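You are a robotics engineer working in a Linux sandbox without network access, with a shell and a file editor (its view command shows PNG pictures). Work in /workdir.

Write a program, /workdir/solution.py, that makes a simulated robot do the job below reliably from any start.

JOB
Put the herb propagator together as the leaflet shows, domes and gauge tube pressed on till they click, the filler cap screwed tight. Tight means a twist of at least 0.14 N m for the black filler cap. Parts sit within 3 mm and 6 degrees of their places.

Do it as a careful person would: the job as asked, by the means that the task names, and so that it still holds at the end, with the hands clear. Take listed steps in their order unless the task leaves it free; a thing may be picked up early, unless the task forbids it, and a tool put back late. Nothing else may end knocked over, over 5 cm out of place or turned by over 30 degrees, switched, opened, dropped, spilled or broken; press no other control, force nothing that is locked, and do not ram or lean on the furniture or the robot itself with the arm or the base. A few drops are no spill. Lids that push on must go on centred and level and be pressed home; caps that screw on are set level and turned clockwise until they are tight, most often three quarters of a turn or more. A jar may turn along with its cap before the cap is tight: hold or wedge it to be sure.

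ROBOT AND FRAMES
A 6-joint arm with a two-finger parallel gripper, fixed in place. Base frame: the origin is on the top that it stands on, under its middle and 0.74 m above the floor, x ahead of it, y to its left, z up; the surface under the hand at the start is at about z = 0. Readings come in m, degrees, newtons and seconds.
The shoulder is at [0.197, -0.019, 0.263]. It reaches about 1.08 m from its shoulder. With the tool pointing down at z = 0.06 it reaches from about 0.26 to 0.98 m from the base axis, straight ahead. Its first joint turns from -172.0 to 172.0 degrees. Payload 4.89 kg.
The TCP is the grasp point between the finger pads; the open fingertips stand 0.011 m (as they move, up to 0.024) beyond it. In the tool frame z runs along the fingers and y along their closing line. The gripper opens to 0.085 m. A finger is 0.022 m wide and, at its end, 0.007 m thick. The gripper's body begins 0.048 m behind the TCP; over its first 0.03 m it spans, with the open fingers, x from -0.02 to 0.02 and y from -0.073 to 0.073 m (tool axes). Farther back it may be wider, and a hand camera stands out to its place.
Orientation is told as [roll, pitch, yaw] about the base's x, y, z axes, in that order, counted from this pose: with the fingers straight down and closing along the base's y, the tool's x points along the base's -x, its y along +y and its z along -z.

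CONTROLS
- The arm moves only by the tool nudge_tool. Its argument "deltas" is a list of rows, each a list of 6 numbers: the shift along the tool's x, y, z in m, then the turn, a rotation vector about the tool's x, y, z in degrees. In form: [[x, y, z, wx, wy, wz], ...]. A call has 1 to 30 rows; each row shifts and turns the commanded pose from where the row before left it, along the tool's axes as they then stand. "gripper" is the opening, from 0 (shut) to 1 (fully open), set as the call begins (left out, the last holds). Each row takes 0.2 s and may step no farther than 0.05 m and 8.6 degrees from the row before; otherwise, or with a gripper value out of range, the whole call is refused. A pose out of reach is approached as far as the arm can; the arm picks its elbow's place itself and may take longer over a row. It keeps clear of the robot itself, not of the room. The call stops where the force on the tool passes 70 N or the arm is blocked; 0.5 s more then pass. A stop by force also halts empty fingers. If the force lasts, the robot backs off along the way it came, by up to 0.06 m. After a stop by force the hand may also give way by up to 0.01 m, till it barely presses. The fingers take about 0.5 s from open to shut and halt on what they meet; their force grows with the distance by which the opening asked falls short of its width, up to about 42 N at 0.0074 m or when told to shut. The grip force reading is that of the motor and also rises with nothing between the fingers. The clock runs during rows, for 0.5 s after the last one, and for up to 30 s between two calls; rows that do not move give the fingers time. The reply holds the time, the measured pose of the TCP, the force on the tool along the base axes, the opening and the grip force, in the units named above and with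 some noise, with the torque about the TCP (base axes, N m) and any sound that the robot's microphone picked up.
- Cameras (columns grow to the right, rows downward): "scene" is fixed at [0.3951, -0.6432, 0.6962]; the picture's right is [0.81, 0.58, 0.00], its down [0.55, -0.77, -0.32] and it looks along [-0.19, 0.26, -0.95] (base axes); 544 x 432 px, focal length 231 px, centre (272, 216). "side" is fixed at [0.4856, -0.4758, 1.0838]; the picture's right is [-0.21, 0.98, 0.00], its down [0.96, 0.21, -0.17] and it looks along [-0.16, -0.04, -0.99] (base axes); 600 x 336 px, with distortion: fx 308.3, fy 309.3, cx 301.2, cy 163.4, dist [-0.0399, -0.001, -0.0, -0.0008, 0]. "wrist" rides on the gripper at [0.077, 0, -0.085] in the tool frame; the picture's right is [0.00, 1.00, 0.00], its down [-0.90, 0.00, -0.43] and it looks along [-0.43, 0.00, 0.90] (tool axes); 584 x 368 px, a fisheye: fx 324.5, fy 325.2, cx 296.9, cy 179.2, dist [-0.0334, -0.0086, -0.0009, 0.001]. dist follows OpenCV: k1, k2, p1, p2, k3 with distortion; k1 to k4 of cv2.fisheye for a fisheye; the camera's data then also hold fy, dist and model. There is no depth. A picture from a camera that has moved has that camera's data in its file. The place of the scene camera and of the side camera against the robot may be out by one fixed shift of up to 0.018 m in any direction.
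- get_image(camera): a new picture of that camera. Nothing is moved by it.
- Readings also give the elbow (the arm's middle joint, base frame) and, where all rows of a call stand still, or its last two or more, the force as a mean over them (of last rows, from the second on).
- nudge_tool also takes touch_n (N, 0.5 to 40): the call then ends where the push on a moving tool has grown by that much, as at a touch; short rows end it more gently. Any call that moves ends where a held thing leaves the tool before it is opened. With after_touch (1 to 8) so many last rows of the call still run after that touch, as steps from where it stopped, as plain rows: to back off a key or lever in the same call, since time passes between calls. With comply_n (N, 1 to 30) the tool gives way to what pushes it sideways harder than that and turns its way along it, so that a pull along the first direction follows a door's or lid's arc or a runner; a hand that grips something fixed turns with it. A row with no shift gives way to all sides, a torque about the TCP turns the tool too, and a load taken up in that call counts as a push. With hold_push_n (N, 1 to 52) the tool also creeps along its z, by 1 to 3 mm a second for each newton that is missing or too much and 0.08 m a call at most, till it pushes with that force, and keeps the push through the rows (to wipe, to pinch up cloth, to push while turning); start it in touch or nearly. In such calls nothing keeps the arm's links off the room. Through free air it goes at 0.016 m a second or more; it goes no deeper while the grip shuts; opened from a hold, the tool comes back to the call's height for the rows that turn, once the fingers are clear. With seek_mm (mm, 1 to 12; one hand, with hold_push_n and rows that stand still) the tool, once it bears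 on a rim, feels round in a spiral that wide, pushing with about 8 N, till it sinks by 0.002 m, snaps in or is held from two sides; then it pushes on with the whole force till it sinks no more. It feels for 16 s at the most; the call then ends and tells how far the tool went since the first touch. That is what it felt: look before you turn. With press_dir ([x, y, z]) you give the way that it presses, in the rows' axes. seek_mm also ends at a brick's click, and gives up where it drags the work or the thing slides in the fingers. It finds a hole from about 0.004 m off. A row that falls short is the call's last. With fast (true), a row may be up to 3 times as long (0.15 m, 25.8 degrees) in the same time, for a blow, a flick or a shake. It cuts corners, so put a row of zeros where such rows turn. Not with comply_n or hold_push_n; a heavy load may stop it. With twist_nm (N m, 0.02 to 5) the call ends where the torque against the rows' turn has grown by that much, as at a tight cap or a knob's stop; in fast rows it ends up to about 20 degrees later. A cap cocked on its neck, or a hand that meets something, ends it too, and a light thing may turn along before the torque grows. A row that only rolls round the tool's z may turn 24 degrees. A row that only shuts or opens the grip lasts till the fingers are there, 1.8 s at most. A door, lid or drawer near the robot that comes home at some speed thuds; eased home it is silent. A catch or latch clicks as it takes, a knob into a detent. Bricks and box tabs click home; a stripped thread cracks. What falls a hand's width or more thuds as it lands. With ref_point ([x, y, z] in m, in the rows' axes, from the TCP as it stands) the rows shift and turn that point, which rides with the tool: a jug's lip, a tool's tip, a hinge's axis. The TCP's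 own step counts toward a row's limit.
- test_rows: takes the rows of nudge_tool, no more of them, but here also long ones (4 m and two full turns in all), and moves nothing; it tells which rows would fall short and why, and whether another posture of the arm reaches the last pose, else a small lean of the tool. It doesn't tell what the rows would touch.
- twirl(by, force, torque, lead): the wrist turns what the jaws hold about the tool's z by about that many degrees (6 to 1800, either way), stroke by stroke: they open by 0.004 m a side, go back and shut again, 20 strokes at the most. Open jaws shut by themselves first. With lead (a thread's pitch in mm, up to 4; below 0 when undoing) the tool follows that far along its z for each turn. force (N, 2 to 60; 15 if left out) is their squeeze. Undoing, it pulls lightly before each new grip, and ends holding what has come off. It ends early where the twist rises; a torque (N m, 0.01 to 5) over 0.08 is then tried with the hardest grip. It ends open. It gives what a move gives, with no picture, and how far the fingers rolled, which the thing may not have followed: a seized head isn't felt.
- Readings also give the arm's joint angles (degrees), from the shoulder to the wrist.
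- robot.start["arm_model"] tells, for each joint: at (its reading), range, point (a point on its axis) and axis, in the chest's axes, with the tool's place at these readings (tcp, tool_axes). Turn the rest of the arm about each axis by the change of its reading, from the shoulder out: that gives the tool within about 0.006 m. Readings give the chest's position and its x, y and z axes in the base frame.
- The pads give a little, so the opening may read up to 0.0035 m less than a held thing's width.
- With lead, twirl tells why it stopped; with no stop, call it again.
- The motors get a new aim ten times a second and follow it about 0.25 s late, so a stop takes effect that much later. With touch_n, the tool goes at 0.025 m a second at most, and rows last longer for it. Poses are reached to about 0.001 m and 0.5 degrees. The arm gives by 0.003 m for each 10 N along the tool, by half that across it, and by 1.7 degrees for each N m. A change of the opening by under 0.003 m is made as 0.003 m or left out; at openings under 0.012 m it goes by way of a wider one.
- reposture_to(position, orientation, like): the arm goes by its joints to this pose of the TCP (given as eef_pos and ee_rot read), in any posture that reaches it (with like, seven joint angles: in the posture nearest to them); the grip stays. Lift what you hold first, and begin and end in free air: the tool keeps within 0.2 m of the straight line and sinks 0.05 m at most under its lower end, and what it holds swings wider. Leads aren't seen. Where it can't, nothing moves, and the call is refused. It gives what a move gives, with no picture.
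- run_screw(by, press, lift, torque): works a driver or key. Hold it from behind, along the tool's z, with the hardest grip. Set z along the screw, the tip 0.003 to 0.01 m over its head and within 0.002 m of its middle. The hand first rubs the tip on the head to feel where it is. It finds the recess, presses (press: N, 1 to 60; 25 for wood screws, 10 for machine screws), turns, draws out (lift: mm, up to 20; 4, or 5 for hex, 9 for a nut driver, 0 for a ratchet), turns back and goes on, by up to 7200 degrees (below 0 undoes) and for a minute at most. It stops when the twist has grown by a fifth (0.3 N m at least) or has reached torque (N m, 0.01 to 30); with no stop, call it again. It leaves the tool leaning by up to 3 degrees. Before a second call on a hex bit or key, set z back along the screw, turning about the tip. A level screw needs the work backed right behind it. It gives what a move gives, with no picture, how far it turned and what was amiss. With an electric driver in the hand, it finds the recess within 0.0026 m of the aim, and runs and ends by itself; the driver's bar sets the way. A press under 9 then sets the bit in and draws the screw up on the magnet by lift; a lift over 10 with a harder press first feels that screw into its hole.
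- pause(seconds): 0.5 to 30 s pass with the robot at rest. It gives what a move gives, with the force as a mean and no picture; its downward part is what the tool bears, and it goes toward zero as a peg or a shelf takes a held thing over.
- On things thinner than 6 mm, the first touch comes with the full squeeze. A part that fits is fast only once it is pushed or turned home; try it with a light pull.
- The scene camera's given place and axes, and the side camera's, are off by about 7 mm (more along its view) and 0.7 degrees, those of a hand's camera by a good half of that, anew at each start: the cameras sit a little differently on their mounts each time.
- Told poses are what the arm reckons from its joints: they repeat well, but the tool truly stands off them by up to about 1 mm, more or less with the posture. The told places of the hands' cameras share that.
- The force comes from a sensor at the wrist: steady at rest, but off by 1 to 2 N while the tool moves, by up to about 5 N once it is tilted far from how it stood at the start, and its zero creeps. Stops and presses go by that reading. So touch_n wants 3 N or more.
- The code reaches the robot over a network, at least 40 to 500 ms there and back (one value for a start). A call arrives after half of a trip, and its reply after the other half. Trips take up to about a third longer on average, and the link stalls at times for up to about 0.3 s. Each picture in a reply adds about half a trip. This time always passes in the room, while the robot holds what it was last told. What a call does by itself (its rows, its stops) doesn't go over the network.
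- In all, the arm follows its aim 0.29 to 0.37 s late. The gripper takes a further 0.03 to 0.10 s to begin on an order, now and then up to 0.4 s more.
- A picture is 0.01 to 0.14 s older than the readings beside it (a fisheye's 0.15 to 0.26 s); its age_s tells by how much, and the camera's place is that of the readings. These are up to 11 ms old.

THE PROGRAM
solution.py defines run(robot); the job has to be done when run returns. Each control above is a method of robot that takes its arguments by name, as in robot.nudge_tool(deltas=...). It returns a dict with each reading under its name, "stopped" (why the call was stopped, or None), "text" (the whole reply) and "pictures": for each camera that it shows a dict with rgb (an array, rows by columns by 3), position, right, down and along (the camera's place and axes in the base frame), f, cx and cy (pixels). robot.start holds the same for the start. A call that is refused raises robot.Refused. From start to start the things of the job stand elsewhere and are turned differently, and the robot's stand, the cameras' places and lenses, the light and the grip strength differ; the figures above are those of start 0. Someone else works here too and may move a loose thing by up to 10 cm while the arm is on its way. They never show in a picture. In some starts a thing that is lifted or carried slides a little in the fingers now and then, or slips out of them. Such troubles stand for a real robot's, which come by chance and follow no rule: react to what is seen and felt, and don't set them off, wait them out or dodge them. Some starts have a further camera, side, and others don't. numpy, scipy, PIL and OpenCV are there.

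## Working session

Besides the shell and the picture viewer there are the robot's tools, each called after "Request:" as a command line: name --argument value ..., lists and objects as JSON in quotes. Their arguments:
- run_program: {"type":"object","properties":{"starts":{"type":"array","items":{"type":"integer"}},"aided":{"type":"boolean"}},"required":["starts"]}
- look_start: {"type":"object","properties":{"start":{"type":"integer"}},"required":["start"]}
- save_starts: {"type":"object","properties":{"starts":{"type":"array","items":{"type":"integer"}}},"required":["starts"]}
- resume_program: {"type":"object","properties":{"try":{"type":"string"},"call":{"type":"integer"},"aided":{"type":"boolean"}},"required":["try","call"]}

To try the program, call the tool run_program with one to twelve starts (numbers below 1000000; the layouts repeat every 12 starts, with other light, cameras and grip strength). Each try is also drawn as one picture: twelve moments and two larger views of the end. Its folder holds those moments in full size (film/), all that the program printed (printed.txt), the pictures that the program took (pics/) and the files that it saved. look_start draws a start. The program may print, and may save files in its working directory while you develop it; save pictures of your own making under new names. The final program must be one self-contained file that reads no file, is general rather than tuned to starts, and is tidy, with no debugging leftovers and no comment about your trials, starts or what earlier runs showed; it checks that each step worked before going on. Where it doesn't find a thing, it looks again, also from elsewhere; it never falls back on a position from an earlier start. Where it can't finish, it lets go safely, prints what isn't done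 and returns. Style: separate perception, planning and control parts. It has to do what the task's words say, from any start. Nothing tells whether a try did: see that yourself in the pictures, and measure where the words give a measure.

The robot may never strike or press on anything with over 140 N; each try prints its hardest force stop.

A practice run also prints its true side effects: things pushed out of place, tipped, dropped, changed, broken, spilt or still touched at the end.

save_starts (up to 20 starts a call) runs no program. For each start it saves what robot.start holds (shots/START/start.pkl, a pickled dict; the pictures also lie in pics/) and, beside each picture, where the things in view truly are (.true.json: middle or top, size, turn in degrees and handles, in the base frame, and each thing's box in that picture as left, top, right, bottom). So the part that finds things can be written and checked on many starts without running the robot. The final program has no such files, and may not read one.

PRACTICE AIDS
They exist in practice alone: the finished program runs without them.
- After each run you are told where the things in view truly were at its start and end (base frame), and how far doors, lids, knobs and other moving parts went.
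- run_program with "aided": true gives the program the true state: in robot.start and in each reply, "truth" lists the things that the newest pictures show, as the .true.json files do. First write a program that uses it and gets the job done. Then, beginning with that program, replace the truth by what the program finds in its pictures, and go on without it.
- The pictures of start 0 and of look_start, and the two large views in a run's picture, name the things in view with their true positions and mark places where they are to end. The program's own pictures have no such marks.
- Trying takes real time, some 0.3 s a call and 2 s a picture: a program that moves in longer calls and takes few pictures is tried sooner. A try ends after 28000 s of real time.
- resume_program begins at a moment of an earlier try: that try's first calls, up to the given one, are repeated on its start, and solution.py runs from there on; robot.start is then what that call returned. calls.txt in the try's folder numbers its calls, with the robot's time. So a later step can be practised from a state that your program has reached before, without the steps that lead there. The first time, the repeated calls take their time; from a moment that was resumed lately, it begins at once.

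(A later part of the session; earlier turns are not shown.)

```bash
cd /workdir && cat src/1_*.py src/2_*.py
```

```text
"""Assembles the herb propagator in the order of its leaflet.

The wick bar and the float go into the trough, the deck goes over them, then follow the gauge tube, the
filler cap, the three pots and their domes. Every part is found with the hand camera, measured again in
the fingers, set in by touch and checked in a picture before the next one is fetched.

Lengths are in metres and angles in degrees; a pose is a 4 x 4 matrix in the base frame.
"""
from contextlib import suppress
from dataclasses import dataclass, field, replace
from functools import cached_property, lru_cache
from itertools import chain, islice, product

import cv2
import numpy as np
from scipy.spatial.transform import Rotation

MM = 0.001


class Trouble(Exception):
    """A step did not go as planned."""


# ======================================================================================================
# Geometry
# ======================================================================================================

def shift(x=0.0, y=0.0, z=0.0):
    pose = np.eye(4)
    pose[:3, 3] = x, y, z
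    return pose


def turn(x=0.0, y=0.0, z=0.0):
    """The pose that turns by this rotation vector."""
    pose = np.eye(4)
    pose[:3, :3] = cv2.Rodrigues(np.radians([x, y, z]))[0]
    return pose


def inverse(pose):
    return np.linalg.inv(pose)


def carry(pose, points):
    return np.asarray(points) @ pose[:3, :3].T + pose[:3, 3]


def difference(start, end):
    """The shift and the rotation vector from one pose to another, in the axes of the first."""
    step = inverse(start) @ end
    return np.r_[step[:3, 3], Rotation.from_matrix(step[:3, :3]).as_rotvec(degrees=True)]


def displacement(step):
    return shift(*step[:3]) @ turn(*step[3:])


def separation(start, end):
    """The distance and the angle between two poses."""
    step = difference(start, end)
    return np.linalg.norm(step[:3]), np.linalg.norm(step[3:])


def heading(vector):
    return np.degrees(np.arctan2(vector[1], vector[0]))


def lean(pose):
    """The angle between a pose's z axis and the vertical."""
    return np.degrees(np.arccos(np.clip(pose[2, 2], -1, 1)))


def unit(vectors):
    return vectors / np.maximum(np.linalg.norm(vectors, axis=-1, keepdims=True), 1e-12)


def segment(start, end, spacing):
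    """Evenly spread points along a line, and its direction at each."""
    start, end = np.asarray(start, float), np.asarray(end, float)
    count = max(1, int(np.linalg.norm(end - start) / spacing))
    share = (np.arange(count)[:, None] + 0.5) / count
    return start + share * (end - start), np.tile(unit(end - start), (count, 1))


class Block:
    """A box between two corners, given in millimetres."""

    def __init__(self, low, high, frame=np.eye(4)):
        self.half = (np.array(high) - low) * MM / 2
        self.frame = frame @ shift(*(np.array(high) + low) * MM / 2)
        self.corners = carry(self.frame, np.array(list(product((-1, 1), repeat=3))) * self.half)
        ticks = [np.linspace(-h, h, 2 + int(h / 0.012)) for h in self.half]
        self.surface = carry(self.frame, np.array(list(product(*ticks))))

    def distance(self, points):
        excess = np.abs((points - self.frame[:3, 3]) @ self.frame[:3, :3]) - self.half
        return np.linalg.norm(np.maximum(excess, 0), axis=-1) + np.minimum(excess.max(-1), 0)

    def outline(self, eye):
        """The edges of the top face, and those against the background unless the top faces the eye."""
        widest = np.clip(self.distance(eye) / 30, 0.0035, 0.007)
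        eye = carry(inverse(self.frame), eye)
        for along, first, second in ((0, 1, 2), (1, 0, 2), (2, 0, 1)):
            for one, two in product((-1, 1), repeat=2):
                seen = one * eye[first] > self.half[first], two * eye[second] > self.half[second]
                if eye[2] > self.half[2]:
                    wanted = second == 2 and two == 1
                else:
                    wanted = seen[0] != seen[1]
                if wanted:
                    middle, reach = np.zeros(3), np.zeros(3)
                    middle[[first, second]] = one * self.half[first], two * self.half[second]
                    reach[along] = 0.85 * self.half[along]
                    spacing = min(widest, reach[along] / 5)
                    yield segment(*carry(self.frame, [middle - reach, middle + reach]), spacing)


class Lathe:
    """A solid turned about a vertical axis at x, from a counter-clockwise section (r, z) in millimetres."""

    def __init__(self, section, x=0.0, creased=False):
        self.section, self.creased = np.array(section) * MM, creased
        self.centre = np.array([x * MM, 0, 0])
        self.sides = np.roll(self.section, -1, 0) - self.section
        self.normals = unit(self.sides[:, ::-1] * (1, -1))
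        self.corners = np.concatenate([self.circle(r, z, 16)[0] for r, z in self.section if r])
        self.surface = np.concatenate([self.circle(r, z, 8)[0] for r, z in self.section if r])

    def circle(self, radius, height, count):
        angles = np.arange(count) * 2 * np.pi / count
        outward = np.stack([np.cos(angles), np.sin(angles), np.zeros(count)], 1)
        return self.centre + outward * radius + (0, 0, height), outward

    def distance(self, points):
        flat = np.stack([np.hypot(points[..., 0] - self.centre[0], points[..., 1]), points[..., 2]], -1)
        offset = flat[..., None, :] - self.section
        share = np.clip((offset * self.sides).sum(-1) / (self.sides ** 2).sum(-1), 0, 1)
        gaps = np.linalg.norm(offset - share[..., None] * self.sides, axis=-1)
        on_axis = (self.section[:, 0] == 0) & (self.sides[:, 0] == 0)
        spans = (offset[..., 1] >= 0) != (offset[..., 1] >= self.sides[:, 1])
        crossed = spans & ((offset * self.normals).sum(-1) * self.normals[:, 0] < 0)
        return gaps[..., ~on_axis].min(-1) * np.where(crossed.sum(-1) % 2, -1, 1)

    def outline(self, eye):
        """The arcs and lines along which the surface turns away from the eye, and its creases if they show."""
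        spacing = np.clip(np.linalg.norm(eye - self.centre) / 60, 0.0018, 0.0036)
        for index, (radius, height) in enumerate(self.section):
            if radius:
                points, outward = self.circle(radius, height, int(np.clip(2 * np.pi * radius / spacing, 16, 60)))
                sight = unit(eye - points)
                flat = np.stack([(sight * outward).sum(1), sight[:, 2]], 1)
                before, after = flat @ self.normals[index - 1], flat @ self.normals[index]
                wanted = (before * after < 0) & (np.minimum(abs(before), abs(after)) > 0.03)
                wanted |= self.creased & (np.minimum(before, after) > 0.1)
                yield points[wanted], np.cross((0, 0, 1), outward[wanted])
            (across, up), (out, rise) = self.normals[index], self.sides[index]
            sight = eye - self.centre
            if radius and across > 0.1 and abs(rise) > 4 * MM:
                cosine = (radius - up / across * (sight[2] - height)) / np.hypot(*sight[:2])
                for sign in (-1, 1) if abs(cosine) < 0.92 else ():
                    angle = np.arctan2(sight[1], sight[0]) + sign * np.arccos(cosine)
                    way = np.array([np.cos(angle), np.sin(angle), 0])
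                    foot = self.centre + radius * way + (0, 0, height)
                    yield segment(foot, foot + out * way + (0, 0, rise), spacing)


def disc(radius, low, high, x=0.0):
    return Lathe([(0, low), (radius, low), (radius, high), (0, high)], x)


def ring(inner, outer, low, high, x=0.0, creased=False):
    return Lathe([(inner, low), (outer, low), (outer, high), (inner, high)], x, creased)


# ======================================================================================================
# Models of the kit and of the robot
# ======================================================================================================

WOOD, PALE, DARK, GREEN, BLUE, YELLOW, ORANGE, RED, HIDDEN = range(9)
TOOL_DOWN = turn(y=180)


@dataclass(eq=False)
class Shape:
    """What is known of one kind of thing, in its own frame: z up, the origin under its middle."""
    solids: list                                    # what the hand can meet and the eye cannot see through
    paint: list = ()                                # (convex solid, its colours), the key colour first
    edges: list = ()                                # solids whose outline shows sharply
    bands: list = ()                                # (radius, height) of dark lines round the axis
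    spin: int = 1                                   # in how many ways it looks alike about z; 0 if round
    rests: list = field(default_factory=list)       # other turns in which it can lie still
    fallen: object = None                           # a shape with its paint and edges then, if others show

    @cached_property
    def corners(self):
        return np.concatenate([solid.corners for solid in self.solids])

    @cached_property
    def middle(self):
        return (self.corners.min(0) + self.corners.max(0)) / 2

    @cached_property
    def radius(self):
        return np.linalg.norm(self.corners - self.middle, axis=1).max()

    @cached_property
    def surface(self):
        return np.concatenate([solid.surface for solid in self.solids])

    @cached_property
    def likenesses(self):
        """The turns about z that leave it unchanged."""
        count = self.spin or 24
        return [turn(z=360 * index / count) for index in range(count)]

    def seen_at(self, pose):
        return self.fallen if self.fallen and lean(pose) > 45 else self

    def resting(self, attitude, x, y, floor=0.0):
        """Its pose when it lies in this attitude with its middle over (x, y)."""
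        middle = carry(attitude, self.middle)
        return shift(x - middle[0], y - middle[1], floor - carry(attitude, self.corners)[:, 2].min()) @ attitude


@dataclass(eq=False)
class Thing:
    name: str
    shape: Shape
    pose: np.ndarray = None

    @property
    def middle(self):
        return carry(self.pose, self.shape.middle)

    def distance(self, points, within=0.06):
        """The signed distance of points from it; only a lower bound where they are further than within."""
        gaps = np.linalg.norm(points - self.middle, axis=-1) - self.shape.radius
        near = gaps < within
        if near.any():
            local = carry(inverse(self.pose), points[near])
            gaps[near] = np.min([solid.distance(local) for solid in self.shape.solids], 0)
        return gaps


def least_distance(points, things):
    return min(thing.distance(points).min() for thing in things)


RING_PLACES = {ORANGE: -100.5, YELLOW: -28.5, BLUE: 43.5}
COLLAR_PLACE, NECK_PLACE = 106.5, -140.0


def trough_shape():
    body, neck = Block((-175, -52.5, 0), (175, 52.5, 56.6)), ring(10.8, 14, 56.6, 70.2, NECK_PLACE)
    walls = [Block((-175, -52.5, 0), (175, 52.5, 5)), Block((-175, -52.5, 0), (-110, 52.5, 56.6)),
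             Block((166, -52.5, 0), (175, 52.5, 56.6)), Block((159, -52.5, 0), (175, 52.5, 46)),
             Block((-175, 44.5, 0), (175, 52.5, 56.6)), Block((-175, 36.5, 0), (175, 52.5, 46)),
             Block((-175, -52.5, 0), (175, -44.5, 56.6)), Block((-175, -52.5, 0), (175, -36.5, 46))]
    return Shape(walls + [neck], [(body, (GREEN,)), (neck, ())], [body, neck])


def deck_shape():
    plate, collar = Block((-137, -42.5, 0), (137, 42.5, 5.6)), ring(6, 8.8, 5.6, 16, COLLAR_PLACE)
    rings = {colour: ring(24.1, 27.6, 5.6, 19, x) for colour, x in RING_PLACES.items()}
    paint = [(plate, (PALE,))] + [(solid, (colour,)) for colour, solid in rings.items()]
    paint += [(disc(23, 19, 19.1, x), ()) for x in RING_PLACES.values()]
    return Shape([plate, collar, *rings.values()], paint, [plate, *rings.values()])


def wick_shape():
    bar, felt = Block((-95, -17, 0), (95, 17, 12)), Block((-94, -16.1, 12), (94, 16.1, 18.4))
    top, underside = Block((-94, -16.1, 18), (94, 16.1, 18.4)), Block((-95, -17, -0.4), (95, 17, 0), turn(x=180))
    paint = [(top, (PALE,)), (felt, (PALE, DARK)), (bar, (DARK,))]
    return Shape([bar, felt], paint, [felt], spin=2, rests=[turn(x=90), turn(x=180)],
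                 fallen=Shape([bar, felt], paint[::-1], [felt, underside]))


def float_shape():
    body, stem = disc(14.8, 0, 14.8), disc(2.9, 14.8, 66)
    return Shape([body, stem], [(body, (RED,)), (stem, (RED, ORANGE))], [body, stem], spin=0,
                 rests=[turn(y=90), turn(y=103)])


def tube_shape():
    body = Lathe([(0, 0), (12.3, 0), (12.3, 46), (9.2, 50), (0, 50)])
    return Shape([body], [(body, (PALE, DARK))], [body], [(12.4, 22.5), (12.4, 42.5)], spin=0, rests=[turn(y=90)])


def cap_shape():
    body = disc(17.8, 0, 16)
    return Shape([body], [(body, (DARK,))], [body], spin=0, rests=[turn(y=90)])


def pot_shape(colour):
    cone = Lathe([(0, 0), (17.7, 0), (24.3, 40.4), (0, 40.4)])
    band, soil = ring(25.4, 28, 40.4, 52.4, creased=True), disc(25.4, 40.4, 45)
    paint = [(cone, (colour,)), (band, (colour,)), (disc(23, 52.4, 52.5), (DARK, PALE, GREEN))]
    herbs = Lathe([(0, 45), (13, 45), (13, 62), (7, 66), (0, 66)])
    return Shape([cone, band, soil, herbs], paint, [cone, band], spin=0, rests=[turn(y=75.4), turn(y=146)])


def dome_shape():
    body = Lathe([(0, 0), (23, 0), (27.8, 5.7), (26.3, 37), (6, 51), (0, 51)])
    knob = Lathe([(0, 51), (6.8, 51), (6.8, 60.3), (6.2, 62), (0, 62)])
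    return Shape([body, knob], [(body, (PALE,)), (knob, (GREEN,))], [body, knob], spin=0,
                 rests=[turn(y=92), turn(y=113)])


def leaflet_shape():
    """The easel, with its origin under the middle of the sheet's foot and x toward the reader."""
    sheet = Block((-305, -210, -3), (0, 210, 0), turn(y=60))
    back = [Block((-195, -210, 0), (-75, 210, 130)), Block((-195, -210, 0), (-130, 210, 230))]
    return Shape([sheet] + back, [(sheet, ())], [sheet])


def leaflet_marks():
    """Points on and round the sheet's lower end, with the materials that show there."""
    def on_sheet(places):
        return carry(turn(y=60), [(-up * MM, along * MM, 0) for up, along in places])

    width = range(-200, 201, 20)
    return [(on_sheet(product((10,), width)), (PALE,)),
            (on_sheet(product((30, 60, 90, 120), width)), (PALE, GREEN, DARK)),
            (on_sheet([(65, -160), (55, -130), (35, -75), (25, -45), *product((30, 47, 64), (14, 36))]), (GREEN,)),
            (np.array([(0.01, along * MM, 0) for along in width]), (WOOD,)),
            (on_sheet(product((5, 15, 25, 35), (-222, 222))), (WOOD,))]


def stand_shape():
    plate, pedestal = Block((-128, -218, 68), (153, 133, 102)), disc(115, 0, 70)
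    column = Lathe([(0, 100), (80, 100), (65, 160), (65, 340), (0, 340)], 60)
    return Shape([plate, pedestal, column])


TROUGH, DECK, WICK, FLOAT = trough_shape(), deck_shape(), wick_shape(), float_shape()
TUBE, CAP, DOME, LEAFLET = tube_shape(), cap_shape(), dome_shape(), leaflet_shape()
CAP_OVER = shift(z=0.016) @ turn(y=180)                             # turns the cap over in its place
POTS = {colour: pot_shape(colour) for colour in RING_PLACES}
PARTS = (WICK, FLOAT, DECK, TUBE, CAP, DOME, *POTS.values())
WALL = Shape([Block((-260, -1000, 0), (-210, 1000, 1000))])         # in the easel's frame, which backs onto it
STAND = [Thing("stand", stand_shape(), np.eye(4)), Thing("pole", Shape([disc(26, 100, 1000)]), shift(-0.08, -0.167))]

FULL_OPENING = 0.085
CAMERA_IN_TOOL = shift(0.077, 0, -0.085) @ turn(y=-25.5) @ turn(z=90)


def camera_place(tool):
    return carry(tool, CAMERA_IN_TOOL[:3, 3])


def fingertip(opening):
    """How far the fingertips stand beyond the TCP."""
    return np.sqrt(0.0575 ** 2 - (opening / 2 - 0.0057) ** 2) - 0.033


@lru_cache(maxsize=None)
def hand_balls(opening):
    """Balls (x, y, z, radius) that fill the gripper, in the tool frame."""
    half, tip = opening / 2, fingertip(opening)
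    swing = np.arcsin(0.037 / 0.0575) - np.arcsin((half - 0.0057) / 0.0575) - np.radians(11)
    knuckle, heel = (half + 0.0075, tip - 0.0445), (half + 0.0255, tip - 0.051)
    driver = (0.0306 + 0.032 * np.cos(swing), -0.0835 + 0.032 * np.sin(swing))
    links = [((half + 0.004, tip - 0.004), (half + 0.004, tip - 0.034), 0.007, 0.004),
             ((half + 0.001, tip - 0.001), (half + 0.007, tip - 0.001), 0.010, 0.001),
             ((half + 0.008, tip - 0.014), (half + 0.010, tip - 0.036), 0.006, 0.005),
             (knuckle, heel, 0.007, 0.007), (heel, driver, 0.007, 0.008), (knuckle, (0.0132, -0.0775), 0.013, 0.007)]
    balls = []
    for start, end, breadth, radius in links:
        for y, z in np.linspace(start, end, 2 + int(np.hypot(*np.subtract(end, start)) / 0.009)):
            balls += [(x, side * y, z, radius) for x in (-breadth, 0, breadth) for side in (-1, 1)]
    return np.array(balls)


WRIST_BALLS = np.array([(0, 0, -0.103, 0.042), (0, 0, -0.14, 0.045), (0, 0, -0.185, 0.048),
                        (0.085, 0, -0.092, 0.024), (0.055, 0, -0.105, 0.015)]
                       + [(-0.04, y, z, 0.02) for y in (-0.01, 0.01) for z in (-0.072, -0.105)])
```

```bash
cd /workdir && sed -n 1,330p src/3_perception.py
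```

```text
# ======================================================================================================
# Perception
# ======================================================================================================

# Each material spans a line, from pale to deep, in the plane of log(R / G) and log(G / B).
HUES = {WOOD: ((0.135, 0.18), (0.27, 0.48)), PALE: ((-0.07, -0.08), (0.05, 0.07)),
        GREEN: ((-0.12, 0.09), (-0.65, 0.4)), BLUE: ((-0.22, -0.17), (-0.6, -0.35)),
        YELLOW: ((0.1, 0.31), (0.3, 1.6)), ORANGE: ((0.36, 0.28), (0.7, 1.3)), RED: ((0.5, 0.12), (1.4, 0.7))}
WOOD_HUE = np.float32([0.18, 0.25])
PLAN_PIXEL, PLAN_REACH = 0.002, 0.8
MOUNT_SPREAD = (0.004, 0.004, 0.005, 0.4, 0.4, 0.3)
LEAST_SUPPORT = 0.37                # the share of its outline that must meet an edge for a thing to count as seen


def classify_colours(rgb):
    """Names the material at each pixel, with the wooden top as the reference for cast and brightness."""
    log = np.log(cv2.GaussianBlur(rgb.astype(np.float32), (0, 0), 0.7) + 8)
    hue, light = log[..., :2] - log[..., 1:], log.mean(2)
    woody = (hue[..., 0] > 0.08) & (hue[..., 0] < 0.32) & (hue[..., 1] > np.maximum(0.13, 0.9 * hue[..., 0]))
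    woody &= light > 4.55
    wood, level = (np.median(hue[woody], 0), np.median(light[woody])) if woody.mean() > 0.02 else (WOOD_HUE, 5.0)
    white = (wood - WOOD_HUE) / 2
    for radius in (0.09, 0.05):
        near = (np.linalg.norm(hue - white, axis=2) < radius) & (light > level - 0.2)
        white = (hue[near].sum(0) + 200 * white) / (near.sum() + 200)
    hue = np.float32((hue - white) * np.clip(np.linalg.norm(WOOD_HUE) / np.linalg.norm(wood - white), 0.85, 1.2))
    gaps = []
    for pale, deep in np.float32(list(HUES.values())):
        share = np.clip((hue - pale) @ (deep - pale) / ((deep - pale) ** 2).sum(), 0, 1)
        gaps.append(((hue - pale - share[..., None] * (deep - pale)) ** 2).sum(2))
    labels = np.uint8(list(HUES))[np.argmin(gaps, 0)]
    # Sheen bleaches the wood, so grey is told from it by the warmth of the wood nearby.
    warmth = hue @ unit(WOOD_HUE)
    plain = (labels == WOOD) | (labels == PALE)
    bare = np.float32(plain & (warmth > 0.1))
    nearby = (cv2.blur(warmth * bare, (61, 61)) + 0.003) / (cv2.blur(bare, (61, 61)) + 0.01)
    labels[plain] = np.where(warmth > np.minimum(0.55 * nearby, 0.155), WOOD, PALE)[plain]
    labels[(labels == PALE) & (light < level - 0.3)] = DARK
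    labels[plain & (light < level - 0.9)] = DARK
    return labels


class View:
    """A picture and the camera that took it. The camera's axes are right, down and along."""

    def __init__(self, picture, mount=np.eye(4), opening=None):
        self.picture, self.mount, self.opening = picture, mount, opening
        self.height, self.width = picture["rgb"].shape[:2]
        self.told = shift(*picture["position"])
        axes = np.array([picture[name] for name in ("right", "down", "along")]).T
        self.told[:3, :3] = Rotation.from_matrix(axes).as_matrix()

    def remount(self, mount):
        self.mount = mount
        for derived in ("plan", "blind"):
            self.__dict__.pop(derived, None)

    @property
    def camera(self):
        return self.told @ self.mount

    @property
    def eye(self):
        return self.camera[:3, 3]

    def project(self, points):
        """The pixels of points; those behind the camera land far outside the picture."""
        x, y, z = np.moveaxis(carry(inverse(self.camera), points), -1, 0)
        lens, off_axis = self.picture.get("dist"), np.maximum(np.hypot(x, y), 1e-9)
        if self.picture.get("model") == "fisheye":
            angle = np.arctan2(off_axis, z)
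            radius = angle * np.polyval([*lens[3::-1], 1], angle ** 2)
        else:
            radius = off_axis / np.maximum(z, 1e-6)
            if lens is not None:
                radius = radius * np.polyval([lens[4], lens[1], lens[0], 1], np.minimum(radius, 2) ** 2)
        scale = np.where(z > 0.1 * off_axis, radius, 10) / off_axis
        focal = self.picture["f"], self.picture.get("fy", self.picture["f"])
        return np.stack([x * scale, y * scale], -1) * focal + (self.picture["cx"], self.picture["cy"])

    @cached_property
    def blind(self):
        """The pixels that show the fingers or the picture's border."""
        mask = np.ones((self.height, self.width), np.uint8)
        mask[3:-3, 3:-3] = 0
        if self.opening is not None:
            balls = hand_balls(round(self.opening, 3))
            centres = carry(self.told @ inverse(CAMERA_IN_TOOL), balls[:, :3])
            sizes = 1.3 * balls[:, 3] * self.picture["f"] / np.linalg.norm(centres - self.eye, axis=1) + 3
            for (column, row), size in zip(self.project(centres), sizes):
                cv2.circle(mask, (int(column), int(row)), int(size), 1, -1)
        return mask

    def cover(self, thing):
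        """Leaves out what a thing hides in this picture, so that it does not matter where it goes later."""
        outline = self.project(carry(thing.pose, thing.shape.surface)).clip(-2000, 2000)
        cv2.fillConvexPoly(self.blind, cv2.convexHull(outline.round().astype(np.int32)), 1)

    def shows(self, points):
        column, row = np.moveaxis(self.project(points).round().astype(int), -1, 0)
        return self.blind[row.clip(0, self.height - 1), column.clip(0, self.width - 1)] == 0

    @cached_property
    def tones(self):
        lab = cv2.cvtColor(self.picture["rgb"].astype(np.float32) / 255, cv2.COLOR_RGB2Lab)
        return cv2.GaussianBlur(lab, (0, 0), 0.7) * np.float32([1, 2, 2])

    @cached_property
    def plan(self):
        return Plan(self)


class Plan:
    """A picture's materials, cast onto the table top as seen from the camera."""

    def __init__(self, view):
        self.eye = view.eye.copy()
        reach = min(PLAN_REACH, 2.6 * self.eye[2])
        self.origin = self.eye[:2] - reach
        ticks = np.arange(0, 2 * reach, PLAN_PIXEL)
        x, y = np.meshgrid(self.origin[0] + ticks, self.origin[1] + ticks)
        pixels = view.project(np.stack([x, y, 0 * x], -1)).astype(np.float32)
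        labels = np.where(view.blind, HIDDEN, classify_colours(view.picture["rgb"])).astype(np.uint8)
        self.labels = cv2.remap(labels, pixels, None, cv2.INTER_NEAREST, borderValue=HIDDEN)

    def cast(self, points):
        """The plan's pixels behind points."""
        drop = self.eye[2] / np.maximum(self.eye[2] - points[..., 2:], 0.12 * self.eye[2])
        return (self.eye[:2] + (points[..., :2] - self.eye[:2]) * drop - self.origin) / PLAN_PIXEL

    def at(self, labels, points):
        """The materials that are seen at a table of points."""
        return cv2.remap(labels, np.float32(self.cast(points)), None, cv2.INTER_NEAREST, borderValue=HIDDEN)

    def place(self, pixel, height):
        """The point at this height that is seen against a pixel of the plan."""
        ground = self.origin + np.asarray(pixel) * PLAN_PIXEL
        return ground + (self.eye[:2] - ground) * height / self.eye[2]

    def patches(self, things):
        """The outline and the colours of each piece of these things."""
        for thing in things:
            for solid, colours in thing.shape.paint or [(solid, ()) for solid in thing.shape.solids]:
                yield cv2.convexHull(self.cast(carry(thing.pose, solid.corners)).round().astype(np.int32)), colours

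    def without(self, known, beneath):
        """The materials, hidden where known things cover them and where those beneath show their own colours."""
        labels, own = self.labels.copy(), np.zeros_like(self.labels)
        for hull, colours in self.patches(beneath):
            cv2.fillConvexPoly(own, hull, sum(1 << colour for colour in colours))
        labels[(own >> labels) & 1 > 0] = HIDDEN
        for hull, _ in self.patches(known):
            cv2.fillConvexPoly(labels, hull, HIDDEN)
            cv2.polylines(labels, [hull], True, HIDDEN, 3)
        return labels


def sights_of(views, known, beneath=()):
    """Each view's plan, and those of its materials that nothing else accounts for."""
    return [(view.plan, view.plan.without(known, beneath)) for view in views]


def window(labels, low, size):
    """A part of a plan, hidden where it runs over the border."""
    move = np.float32([[1, 0, -low[0]], [0, 1, -low[1]]])
    return cv2.warpAffine(labels, move, tuple(map(int, size)), flags=cv2.INTER_NEAREST, borderValue=HIDDEN)


def match_colours(plan, labels, shape, pose, reach):
    """Slides the shape's coloured silhouette over the plan. Returns the best agreement (0 to 1) and pose."""
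    stride = 1 + int(shape.radius / 0.07)
    pieces = [(carry(pose, solid.corners), colours) for solid, colours in shape.seen_at(pose).paint]
    height, key_colours = pieces[0][0][:, 2].mean(), pieces[0][1]
    pieces.sort(key=lambda piece: piece[0][:, 2].mean() - 0.01 * np.linalg.norm(piece[0].mean(0) - plan.eye))
    hulls = [plan.cast(corners) / stride for corners, _ in pieces]
    low = np.floor(np.min([hull.min(0) for hull in hulls], 0)) - 5
    size = (np.max([hull.max(0) for hull in hulls], 0) - low + 6).astype(int)
    groups = list({colours for _, colours in pieces})
    drawing = np.zeros(size[::-1], np.uint8)
    for hull, (_, colours) in zip(hulls, pieces):
        points = cv2.convexHull(((hull - low) * 8).round().astype(np.int32))
        cv2.fillConvexPoly(drawing, points, 1 + groups.index(colours), shift=3)
    body = np.uint8(drawing > 0)
    surround = cv2.dilate(body, np.ones((9, 9))) - cv2.dilate(body, np.ones((3, 3)))
    slack = int(reach / PLAN_PIXEL / stride) + 1
    seen = window(labels, (low - slack) * stride, (size + 2 * slack) * stride)[::stride, ::stride]
    visible = np.float32(seen != HIDDEN)

    def share(values, mask, doubt):
        """The mean of the values under the mask; hidden pixels count a little, at the doubtful value."""
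        mask = np.float32(mask)
        known = cv2.matchTemplate(visible, mask, cv2.TM_CCORR)
        unknown = 0.35 * (mask.sum() - known)
        return (cv2.matchTemplate(np.float32(values), mask, cv2.TM_CCORR) + doubt * unknown) / (known + unknown)

    masks = [(colours, drawing == 1 + index) for index, colours in enumerate(groups) if colours]
    masks = [(colours, mask) for colours, mask in masks if mask.sum() > 3]
    inside = np.average([share(np.isin(seen, colours), mask, 0.0) for colours, mask in masks], 0,
                        [mask.sum() ** 0.25 for _, mask in masks])
    apart = np.where(seen == WOOD, 1.0, 0.5) * ~np.isin(seen, (*key_colours, HIDDEN))
    scores = inside * share(apart, surround, 0.6)
    row, column = np.unravel_index(scores.argmax(), scores.shape)
    offset = (np.array([column, row]) - slack) * stride * PLAN_PIXEL * (1 - height / plan.eye[2])
    return float(scores[row, column]), shift(*offset) @ pose


def best_of(matches):
    """Of pairs (score, pose), the one with the highest score."""
    return max(matches, key=lambda match: match[0], default=(0.0, None))


def match_turned(plan, labels, shape, attitude, place, reach, floor=0.0):
    """The best match of a shape that lies near a place, over all its headings."""
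    if shape.spin == 0 and lean(attitude) < 1:
        _, pose = match_colours(plan, labels, shape, shape.resting(attitude, *place, floor), reach)
        return match_colours(plan, labels, shape, pose, 0.3 * shape.radius)
    step = 10 if shape.radius > 0.07 else 15
    best = best_of(match_colours(plan, labels, shape, shape.resting(turn(z=angle) @ attitude, *place, floor), reach)
                   for angle in range(0, 360 // max(shape.spin, 1), step))
    for angle in (step / 2, step / 4, step / 8):
        centre = shift(*carry(best[1], shape.middle))
        turned = [centre @ turn(z=sign * angle) @ inverse(centre) @ best[1] for sign in (-1, 0, 1)]
        best = best_of(match_colours(plan, labels, shape, pose, 0.15 * shape.radius) for pose in turned)
    return best


def colour_spots(plan, labels, shape, pose, count):
    """Places where the key colour of a shape that lies like this stands out in a patch of about its size."""
    solid, colours = shape.seen_at(pose).paint[0]
    spread = np.sqrt(np.prod(np.ptp(solid.corners, axis=0)[:2])) / PLAN_PIXEL / 2 / 2.5
    mask = cv2.resize(np.float32(labels == colours[0]), None, fx=0.5, fy=0.5, interpolation=cv2.INTER_AREA)
    strength = cv2.GaussianBlur(mask, (0, 0), spread) - cv2.GaussianBlur(mask, (0, 0), 2.2 * spread)
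    peaks = np.argwhere((strength == cv2.dilate(strength, np.ones((int(3 * spread) | 1,) * 2))) & (strength > 0.05))
    peaks = peaks[np.argsort(-strength[tuple(peaks.T)])]
    height = carry(pose, solid.corners)[:, 2].mean()
    return [plan.place(2 * peak[::-1] + 0.5, height) for peak in peaks[:count]]


def colour_agreement(sights, shape, pose):
    """How well the plans bear out a shape at a pose (0 to 1), the near and clear ones counting most."""
    points, scores, weights = carry(pose, shape.surface), [0.0], [1e-3]
    for plan, labels in sights:
        shown = np.mean(plan.at(labels, points[None]) != HIDDEN)
        if shown > 0.2:
            scores.append(match_colours(plan, labels, shape, pose, 0.006 + 0.03 * shape.radius)[0])
            weights.append(shown ** 2 / np.sum((plan.eye - points.mean(0)) ** 2))
    return np.average(scores, weights=weights)


def one_for_each_place(shape, matches):
    """The best of the matches (agreement, pose) at each place, the best first."""
    found = []
    for agreement, pose in sorted(matches, key=lambda match: -match[0]):
        middle = carry(pose, shape.middle)
        if all(np.linalg.norm(middle - carry(other, shape.middle)) > shape.radius for _, other in found):
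            found.append((agreement, pose))
    return found


def detect(sights, shape, attitude, near=None, reach=np.inf, floor=0.0):
    """Matches (agreement, pose) of a shape that lies in an attitude, the best first and one for each place."""
    matches = []
    for plan, labels in sights:
        spots = colour_spots(plan, labels, shape, shape.resting(attitude, 0, 0, floor), 20)
        spots = [spot for spot in spots if near is None or np.linalg.norm(spot - near[:2]) < reach + shape.radius]
        for spot in spots[:3 if shape.radius > 0.12 else 8]:
            score, pose = match_turned(plan, labels, shape, attitude, spot, 0.75 * shape.radius, floor)
            if score > 0.15:
                matches.append((colour_agreement(sights, shape, pose), pose))
    return one_for_each_place(shape, matches)


def triangulate(sights, shape, pose, reach):
    """Shifts a pose to where the lines of sight onto its best matches meet; returns (agreement, pose)."""
    middle, normal, pull = carry(pose, shape.middle), 0.002 * np.eye(3), np.zeros(3)
    for plan, labels in sights:
        score, matched = match_colours(plan, labels, shape, pose, reach)
        sight = unit(carry(matched, shape.middle) - plan.eye)
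        across = score ** 2 * (np.eye(3) - np.outer(sight, sight))
        normal, pull = normal + across, pull + across @ (plan.eye - middle)
    pose = shift(*np.linalg.solve(normal, pull)) @ pose
    pose = shift(z=max(0.0, -carry(pose, shape.corners)[:, 2].min())) @ pose
    return colour_agreement(sights, shape, pose), pose


def match_askew(sights, shape, pose):
    """The best match (agreement, pose) that is reached from a pose by turning and shifting it every way."""
    best, middle = triangulate(sights, shape, pose, 0.04), shift(*shape.middle)
    for angle in (30, 15, 15, 7, 4):
        for axis, sign in product(np.eye(3)[:3 if shape.spin else 2], (1, -1)):
            turned = best[1] @ middle @ turn(*sign * angle * axis) @ inverse(middle)
            best = best_of([best, triangulate(sights, shape, turned, 0.015)])
    return best


def detect_askew(sights, shape, near, reach):
    """Matches (agreement, pose) of a shape that may lie at any height and slant, the best first."""
    starts = []
    for attitude, floor in product([turn(y=slant) for slant in (0, 25, 50)] + shape.rests, (0.01, 0.05)):
        starts += detect(sights, shape, attitude, near, reach, floor)[:2]
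    starts.sort(key=lambda match: -match[0])
    return sorted((match_askew(sights, shape, pose) for _, pose in starts[:6]), key=lambda match: -match[0])


def lying_round(sights, shape, pose):
    """Poses near one that fit the colours, one for each way in which the shape can lie and point."""
    middle = shift(*carry(pose, shape.middle))
    return [triangulate(sights, shape, middle @ turn(z=angle) @ rest @ shift(*-shape.middle), 0.03)[1]
            for rest, angle in product(shape.rests, range(0, 360, 30))]


def tipped(shape, pose):
    """A pose, and others that are tipped a little from it round the shape's last painted piece."""
    pivot = shift(*shape.paint[-1][0].corners.mean(0))
    tips = [(angle, 0) for angle in (0, 15, -15, 30, -30)] if shape.spin else product((0, 25, -25), repeat=2)
    return [pose @ pivot @ turn(*tip) @ inverse(pivot) for tip in tips]


def detect_leaflet(sights):
    """The best match (agreement, pose) of the easel, whose foot is a straight pale edge on the wood."""
    poses = [np.eye(4)]
    for plan, labels in sights:
        border = np.uint8(labels == PALE) & cv2.dilate(np.uint8(labels == WOOD), np.ones((5, 5)))
        lines = cv2.HoughLinesP(border, 1, np.radians(0.5), 50, minLineLength=50, maxLineGap=10)
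        for ends in () if lines is None else plan.origin + PLAN_PIXEL * lines.reshape(-1, 2, 2):
            for side in (90, -90):
                foot = shift(*ends.mean(0)) @ turn(z=heading(ends[1] - ends[0]) + side)
                poses += [foot @ shift(y=along) for along in np.arange(-0.17, 0.17, 0.008)]
```

```bash
cd /workdir && sed -n 331,660p src/3_perception.py
```

```text
    poses, scores = np.array(poses), 1.0
    for marks, colours in leaflet_marks():
        points = np.einsum("pij,mj->pmi", poses[:, :3, :3], marks) + poses[:, None, :3, 3]
        seen = np.hstack([plan.at(labels, points) for plan, labels in sights])
        scores = scores * (np.isin(seen, colours).sum(1) + 0.1 * len(marks)) / ((seen != HIDDEN).sum(1) + 0.4 * len(marks))
    return scores.max() ** 0.5, poses[scores.argmax()]


class Top:
    """What is known of the table top. A wall can look like its wood, so it is only trusted where things stood."""

    def __init__(self, views=()):
        self.plans, self.extent = {view.plan for view in views}, np.zeros((1, 1, 2), np.float32)

    def note(self, views):
        self.plans.update(view.plan for view in views)

    def extend(self, thing):
        """Takes in the ground on which a thing stands."""
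        corners = carry(thing.pose, thing.shape.solids[0].corners)
        feet = corners[corners[:, 2] < corners[:, 2].min() + 0.005, :2]
        self.extent = cv2.convexHull(np.float32(np.vstack([self.extent[:, 0], feet])))

    def depth(self, spot):
        """How far a spot lies within the trusted ground; below 0 outside it."""
        return cv2.pointPolygonTest(self.extent, (float(spot[0]), float(spot[1])), True)

    def bareness_under(self, points):
        """Under what share of the points bare wood has been seen."""
        seen = np.array([plan.at(plan.labels, points[None] * (1, 1, 0))[0] for plan in self.plans])
        return (seen == WOOD).any(0).mean()

    def bareness(self, spot, radius):
        """How much of the square round a spot is bare."""
        ticks = np.linspace(-0.8, 0.8, 7) * radius
        return self.bareness_under(np.array(list(product(spot[0] + ticks, spot[1] + ticks, [0]))))


def cap_pose_by_mouth(view, pose):
    """The cap's pose, turned over if need be: its open face is dark within the rim. None if no face shows."""
    facing = unit(carry(inverse(pose), view.eye) - CAP.middle)[2]
    if abs(facing) < 0.3:
        return None
    circles = [carry(pose, CAP.solids[0].circle(radius * MM, 0.016 * (facing > 0), 24)[0]) for radius in (12.5, 16)]
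    tones = cv2.remap(view.tones, np.float32(view.project(circles)), None, cv2.INTER_LINEAR)
    within, rim = np.median(tones[..., 0], 1)
    return pose @ CAP_OVER if (within < 0.55 * rim) == (facing > 0) else pose


def in_sight(points, eye, things):
    """Which points no thing hides from the eye."""
    steps = np.r_[np.arange(1.5, 20, 1.5), np.arange(20, 100, 4), np.arange(100, 400, 12)] * MM
    lengths = np.linalg.norm(eye - points, axis=1)
    rays = points[:, None] + np.minimum(steps, lengths[:, None])[..., None] * unit(eye - points)[:, None]
    free = np.ones(len(points), bool)
    for thing in things:
        free[free] = thing.distance(rays[free], 0.0).min(1, initial=1.0) > -0.4 * MM
    return free


class Trace:
    """How strongly a picture shows an edge at each offset across points of a thing's predicted outline."""
    STEP = 0.5

    def __init__(self, view, thing, others, reach):
        eye = carry(inverse(thing.pose), view.eye)
        lines = [line for solid in thing.shape.seen_at(thing.pose).edges for line in solid.outline(eye)]
        edge_count = sum(len(points) for points, _ in lines)
        for radius, height in thing.shape.bands:
            points, outward = thing.shape.solids[0].circle(radius * MM, height * MM, 40)
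            facing = (unit(eye - points) * outward).sum(1) > 0.25
            lines.append((points[facing], np.cross((0, 0, 1), outward[facing])))
        points = carry(thing.pose, np.concatenate([points for points, _ in lines]))
        ways = np.concatenate([ways for _, ways in lines]) @ thing.pose[:3, :3].T
        wanted = view.shows(points) & (abs((unit(view.eye - points) * ways).sum(1)) < 0.94)
        wanted[wanted] = in_sight(points[wanted], view.eye, [thing] + [other for other in others if other is not thing])
        self.points, self.is_band = points[wanted], (np.arange(len(points)) >= edge_count)[wanted]
        pixels = view.project(self.points)
        along = unit(view.project(self.points + 1e-4 * ways[wanted]) - pixels)
        across = along[:, ::-1] * (-1, 1)
        self.gradient = np.stack([((view.project(self.points + step) - pixels) * across).sum(1) / 1e-5
                                  for step in 1e-5 * np.eye(3)], 1)
        self.offsets = np.arange(-reach, reach + self.STEP, self.STEP)
        self.strength = np.zeros((len(pixels), len(self.offsets)))
        if len(pixels):
            self.measure(view, pixels, along, across)

    def measure(self, view, pixels, along, across):
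        offsets = np.r_[self.offsets[0] - self.STEP * np.arange(4, 0, -1), self.offsets,
                        self.offsets[-1] + self.STEP * np.arange(1, 5)]
        grid = pixels[:, None] + offsets[:, None] * across[:, None]
        tones = np.mean([cv2.remap(view.tones, np.float32(grid + step * along[:, None]), None, cv2.INTER_CUBIC,
                                   borderMode=cv2.BORDER_REPLICATE) for step in (-2, -1, 0, 1, 2)], 0)
        steps = np.linalg.norm(tones[:, 6:-2] - tones[:, 2:-6], axis=2)
        dips = np.maximum(np.minimum(tones[:, 8:, 0], tones[:, :-8, 0]) - tones[:, 4:-4, 0], 0)
        self.strength = np.where(self.is_band[:, None], 2 * dips, steps)

    def jacobian(self, frame):
        """How many pixels each point moves across its edge as the thing shifts and turns in this frame."""
        torque = np.cross(self.points - frame[:3, 3], self.gradient) * np.radians(1)
        return np.hstack([self.gradient @ frame[:3, :3], torque @ frame[:3, :3]])


def solve_edges(traces, jacobian, spread, used):
    """The step that lays the outlines onto the pictures' edges, and which of their points then meet one.

    spread is how far each unknown may be off, and used how far it has been moved already.
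    """
    offsets, strength = traces[0].offsets, np.concatenate([trace.strength for trace in traces])
    votes = strength ** 2 / (strength ** 2 + 8.0 ** 2)
    rows, random = np.arange(len(strength)), np.random.default_rng(0)
    scaled, step = jacobian * spread, np.zeros(len(spread))
    used = used / np.maximum(spread, 1e-12)
    width = min(1.0, 0.6 * offsets[-1] / max(np.sqrt((scaled ** 2).sum(1).mean()), 1e-9))
    for narrowing in (1.0, 0.5, 0.25):
        trials = step + width * narrowing * np.vstack([0 * step, random.normal(size=(600, len(step)))])
        columns = ((trials @ scaled.T - offsets[0]) / Trace.STEP).round().astype(int)
        gains = votes[rows, columns.clip(0, len(offsets) - 1)] * ((columns >= 0) & (columns < len(offsets)))
        step = trials[(gains.sum(1) - 0.004 * len(rows) * ((trials + used) ** 2).sum(1)).argmax()]
    before, peak, after = strength[:, :-2], strength[:, 1:-1], strength[:, 2:]
    is_peak = (peak >= before) & (peak > after) & (peak > 3.0)
    places = offsets[1:-1] + Trace.STEP * 0.5 * (before - after) / np.minimum(before - 2 * peak + after, -1e-6)
    for scale in (1.5, 1.0, 0.7, 0.5, 0.5):
        misses = places - (scaled @ step)[:, None]
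        trust = is_peak * votes[:, 1:-1] / (1 + (misses / scale) ** 2) ** 2
        chosen = trust.argmax(1)
        miss, weight = misses[rows, chosen] * is_peak[rows, chosen], trust[rows, chosen]
        normal = scaled.T @ (scaled * weight[:, None]) + np.eye(len(step))
        step = step + np.linalg.solve(normal, scaled.T @ (weight * miss) - step - used)
    tolerance = np.concatenate([np.maximum(1.1, 0.35 * MM * np.linalg.norm(trace.gradient, axis=1)) for trace in traces])
    return step * spread, is_peak[rows, chosen] & (abs(miss) < tolerance)


def support_of(thing, traces, agrees):
    """The share of the outlines in sight that met an edge; less for a long thing whose ends are not there."""
    support = agrees.sum() / (len(agrees) + 4)
    lengthwise = (unit(np.concatenate([trace.gradient for trace in traces])) @ thing.pose[:3, 0]) ** 2
    ends = (lengthwise @ agrees + support) / (lengthwise.sum() + 1)
    return min(support, 1.5 * ends) if thing.shape.spin else support


@dataclass
class Group:
    """Things that move as one, and how far they may be off along and about the axes of a frame."""
    things: list
    frame: np.ndarray
    spread: tuple


def fit_edges(views, groups, others, reaches, mount_spread=(0,) * 6):
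    """Moves the groups, and if asked the camera on its mount, onto the edges that the views show.

    Each round searches a reach in pixels. Returns how well the edges support the outcome.
    """
    spread = np.concatenate([group.spread for group in groups] + [mount_spread]).astype(float)
    used = np.zeros(len(spread))
    for reach in reaches:
        traces, blocks = [], []
        for view, (index, group) in product(views, enumerate(groups)):
            for thing in group.things:
                trace = Trace(view, thing, others, reach)
                block = np.zeros((len(trace.points), len(spread)))
                block[:, 6 * index:6 * index + 6] = trace.jacobian(group.frame)
                block[:, -6:] = -trace.jacobian(view.camera)
                traces.append(trace)
                blocks.append(block)
        if sum(map(len, blocks)) < 8:
            return 0.0
        step, agrees = solve_edges(traces, np.vstack(blocks), spread, used)
        used += step
        for index, group in enumerate(groups):
            move = group.frame @ displacement(step[6 * index:6 * index + 6]) @ inverse(group.frame)
            group.frame = move @ group.frame
            for thing in group.things:
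                thing.pose = move @ thing.pose
        for view in views:
            if any(mount_spread):
                view.remount(view.mount @ displacement(step[-6:]))
    return support_of(groups[0].things[0], traces, agrees)


def on_level(shifted, turned):
    """The spread of a thing that can only slide and turn on what it stands on."""
    return shifted, shifted, 0, 0, 0, turned


def any_way(shape):
    """The spread of a thing that may be off a little in every way."""
    return (0.004,) * 3 + (min(8, 0.4 / shape.radius),) * 3


@dataclass
class Guess:
    """How things may have moved since they were last seen."""
    spread: tuple                   # along and about level axes
    reaches: tuple                  # in pixels, round by round
    handicap: float = 0.0           # by how much it must fit better than a smaller move


STANDING = [Guess(on_level(0.0006, 0.3), (4, 3)), Guess(on_level(0.0025, 1.5), (16, 6, 3), 0.15)]
IN_PLAY = [Guess(on_level(0.0006, 0.15), (4, 3)), Guess(on_level(0.0018, 0.5), (14, 6, 3), 0.08)]
SNUG = [Guess(on_level(0.0004, 0.1), (3, 3))]
ASKEW = STANDING + [Guess((0.003, 0.003, 0.003, 4, 4, 2), (20, 8, 3), 0.2)]
HELD = [Guess((0.0001, 0.0004, 0.0006, 0.25, 0.1, 0.3), (6, 3)),
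        Guess((0.0001, 0.0004, 0.004, 0.25, 0.1, 0.3), (24, 6, 3), 0.08),
        Guess((0.002, 0.0005, 0.003, 0.5, 3, 0.7), (14, 6, 3), 0.24),
        Guess((0.009, 0.001, 0.009, 1.5, 9, 2), (40, 14, 6, 3), 0.33)]


class Scene:
    """Where everything stands, as far as the pictures have shown."""

    def __init__(self):
        self.mount = np.eye(4)                      # how the hand camera sits off its told place
        self.things = list(STAND)
        self.assembly = {}                          # the trough and all in it, each with what it sits on
        self.top = Top()

    def others(self, *things):
        return [other for other in self.things if other.pose is not None and other not in things]

    def neighbours(self, part, within):
        """The loose parts that come within a distance of a part, the nearest first."""
        points = carry(part.pose, part.shape.surface)
        gaps = {other: other.distance(points, within).min() for other in self.others(part, *self.assembly)}
        return [other for other in sorted(gaps, key=gaps.get) if gaps[other] < within and other.shape in PARTS]

    def with_riders(self, thing):
        """A thing and all that sits on it."""
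        return [thing, *chain(*(self.with_riders(part) for part, base in self.assembly.items() if base is thing))]

    def fit(self, views, things, spread, frame, reaches):
        """Lays things that move as one onto their edges; returns the share of the outline that met one."""
        return fit_edges(views, [Group(things, frame, spread)], self.others(), reaches)

    def settle(self, views, things, guesses, frame=None):
        """Follows things that move as one by the guess that best explains the views; returns its rating."""
        before, best, poses = [thing.pose for thing in things], -1.0, None
        frame = shift(*things[0].middle) if frame is None else frame
        for guess in guesses:
            if best < 0.95 - guess.handicap:
                rating = self.fit(views, things, guess.spread, frame, guess.reaches) - guess.handicap
                if rating > best:
                    best, poses = rating, [thing.pose for thing in things]
                set_poses(things, before)
        set_poses(things, poses if best > LEAST_SUPPORT else before)
        return best

    def follow_assembly(self, views, base):
        """Follows the assembly as a whole, then the deck within its play, and last the base of the next part."""
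        whole = list(self.assembly)
        support = self.settle(views, whole, STANDING)
        decked = [part for deck in whole if deck.shape is DECK for part in self.with_riders(deck)]
        if decked and support > LEAST_SUPPORT:
            self.settle(views, [thing for thing in whole if thing not in decked], IN_PLAY)
            self.settle(views, decked, IN_PLAY)
            if base in decked[1:]:
                self.settle(views, self.with_riders(base), SNUG)
        return support

    def calibrate(self, far, near, trough):
        """Finds how the camera sits on the hand, and which way the trough points, from views all round it."""
        results = []
        for pose in (trough.pose, trough.pose @ turn(z=180)):
            trough.pose = pose
            far[0].remount(self.mount)
            for views in (far, far + near, far + near):
                for view in views:
                    view.remount(far[0].mount)
                support = fit_edges(views, [Group([trough], trough.pose, on_level(0.006, 1))], self.others(),
                                    (16, 8, 3), MOUNT_SPREAD)
            results.append((support, trough.pose, far[0].mount))
        support, trough.pose, self.mount = max(results, key=lambda result: result[0])
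        for view in far + near:
            view.remount(self.mount)
        return support

    def search(self, views, part, attitudes, reach=np.inf):
        """The best match (score, pose) of a part on the top, by its colours and then by its edges."""
        others, floor = self.others(part), 0.0
        if part in self.assembly:
            others, floor = self.others(*self.assembly), part.pose[2, 3]
        sights = sights_of(views, others)
        self.top.note(views)
        near, poses = (part.middle, [part.pose]) if reach < np.inf else (None, [])
        for attitude in attitudes:
            matches = detect(sights, part.shape, attitude, near, reach, floor)
            poses += [pose for agreement, pose in matches[:3] if agreement > max(0.2, 0.6 * matches[0][0])]
        spread = on_level(0.005, min(8, 0.3 / part.shape.radius))
        return best_of(matches_by_edges(views, sights, part.shape, poses, spread, others))

    def search_askew(self, views, part, reach):
        """The best match (score, pose) of a part that may lean on other things or lie on them."""
        def fits(poses):
            matches = matches_by_edges(views, sights, shape, poses, any_way(shape), others)
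            return [(score, pose) for score, pose in matches
                    if least_distance(carry(pose, shape.surface), others) > -0.005]

        def best_from(poses):
            best = best_of(fits(poses))
            return best_of([best] + fits(tipped(shape, best[1]))) if best[0] else best

        shape, others = part.shape, self.others(part)
        beneath = [other for other in others if other.shape is TROUGH or other.shape in PARTS]
        sights = sights_of(views, [other for other in others if other not in beneath], beneath)
        matches = detect_askew(sights, shape, part.middle, reach)
        best = best_from(pose for _, pose in matches[:4])
        for _, pose in one_for_each_place(shape, matches)[:3]:
            if best[0] < 0.65:
                best = best_of([best, best_from(lying_round(sights, shape, pose))])
        return best


def matches_by_edges(views, sights, shape, poses, spread, others):
    """Lays a shape onto its edges from each of these poses, also end for end; yields (score, pose)."""
    for pose in poses:
        centre = shift(*carry(pose, shape.middle))
        for end_for_end in (0, 180) if shape.spin == 1 or lean(pose) > 45 else (0,):
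            trial = Thing("", shape, centre @ turn(z=end_for_end) @ inverse(centre) @ pose)
            support = fit_edges(views, [Group([trial], centre, spread)], others, (14, 6, 3))
            yield np.sqrt(support * colour_agreement(sights, shape, trial.pose)), trial.pose


def set_poses(things, poses):
    for thing, pose in zip(things, poses):
        thing.pose = pose
```

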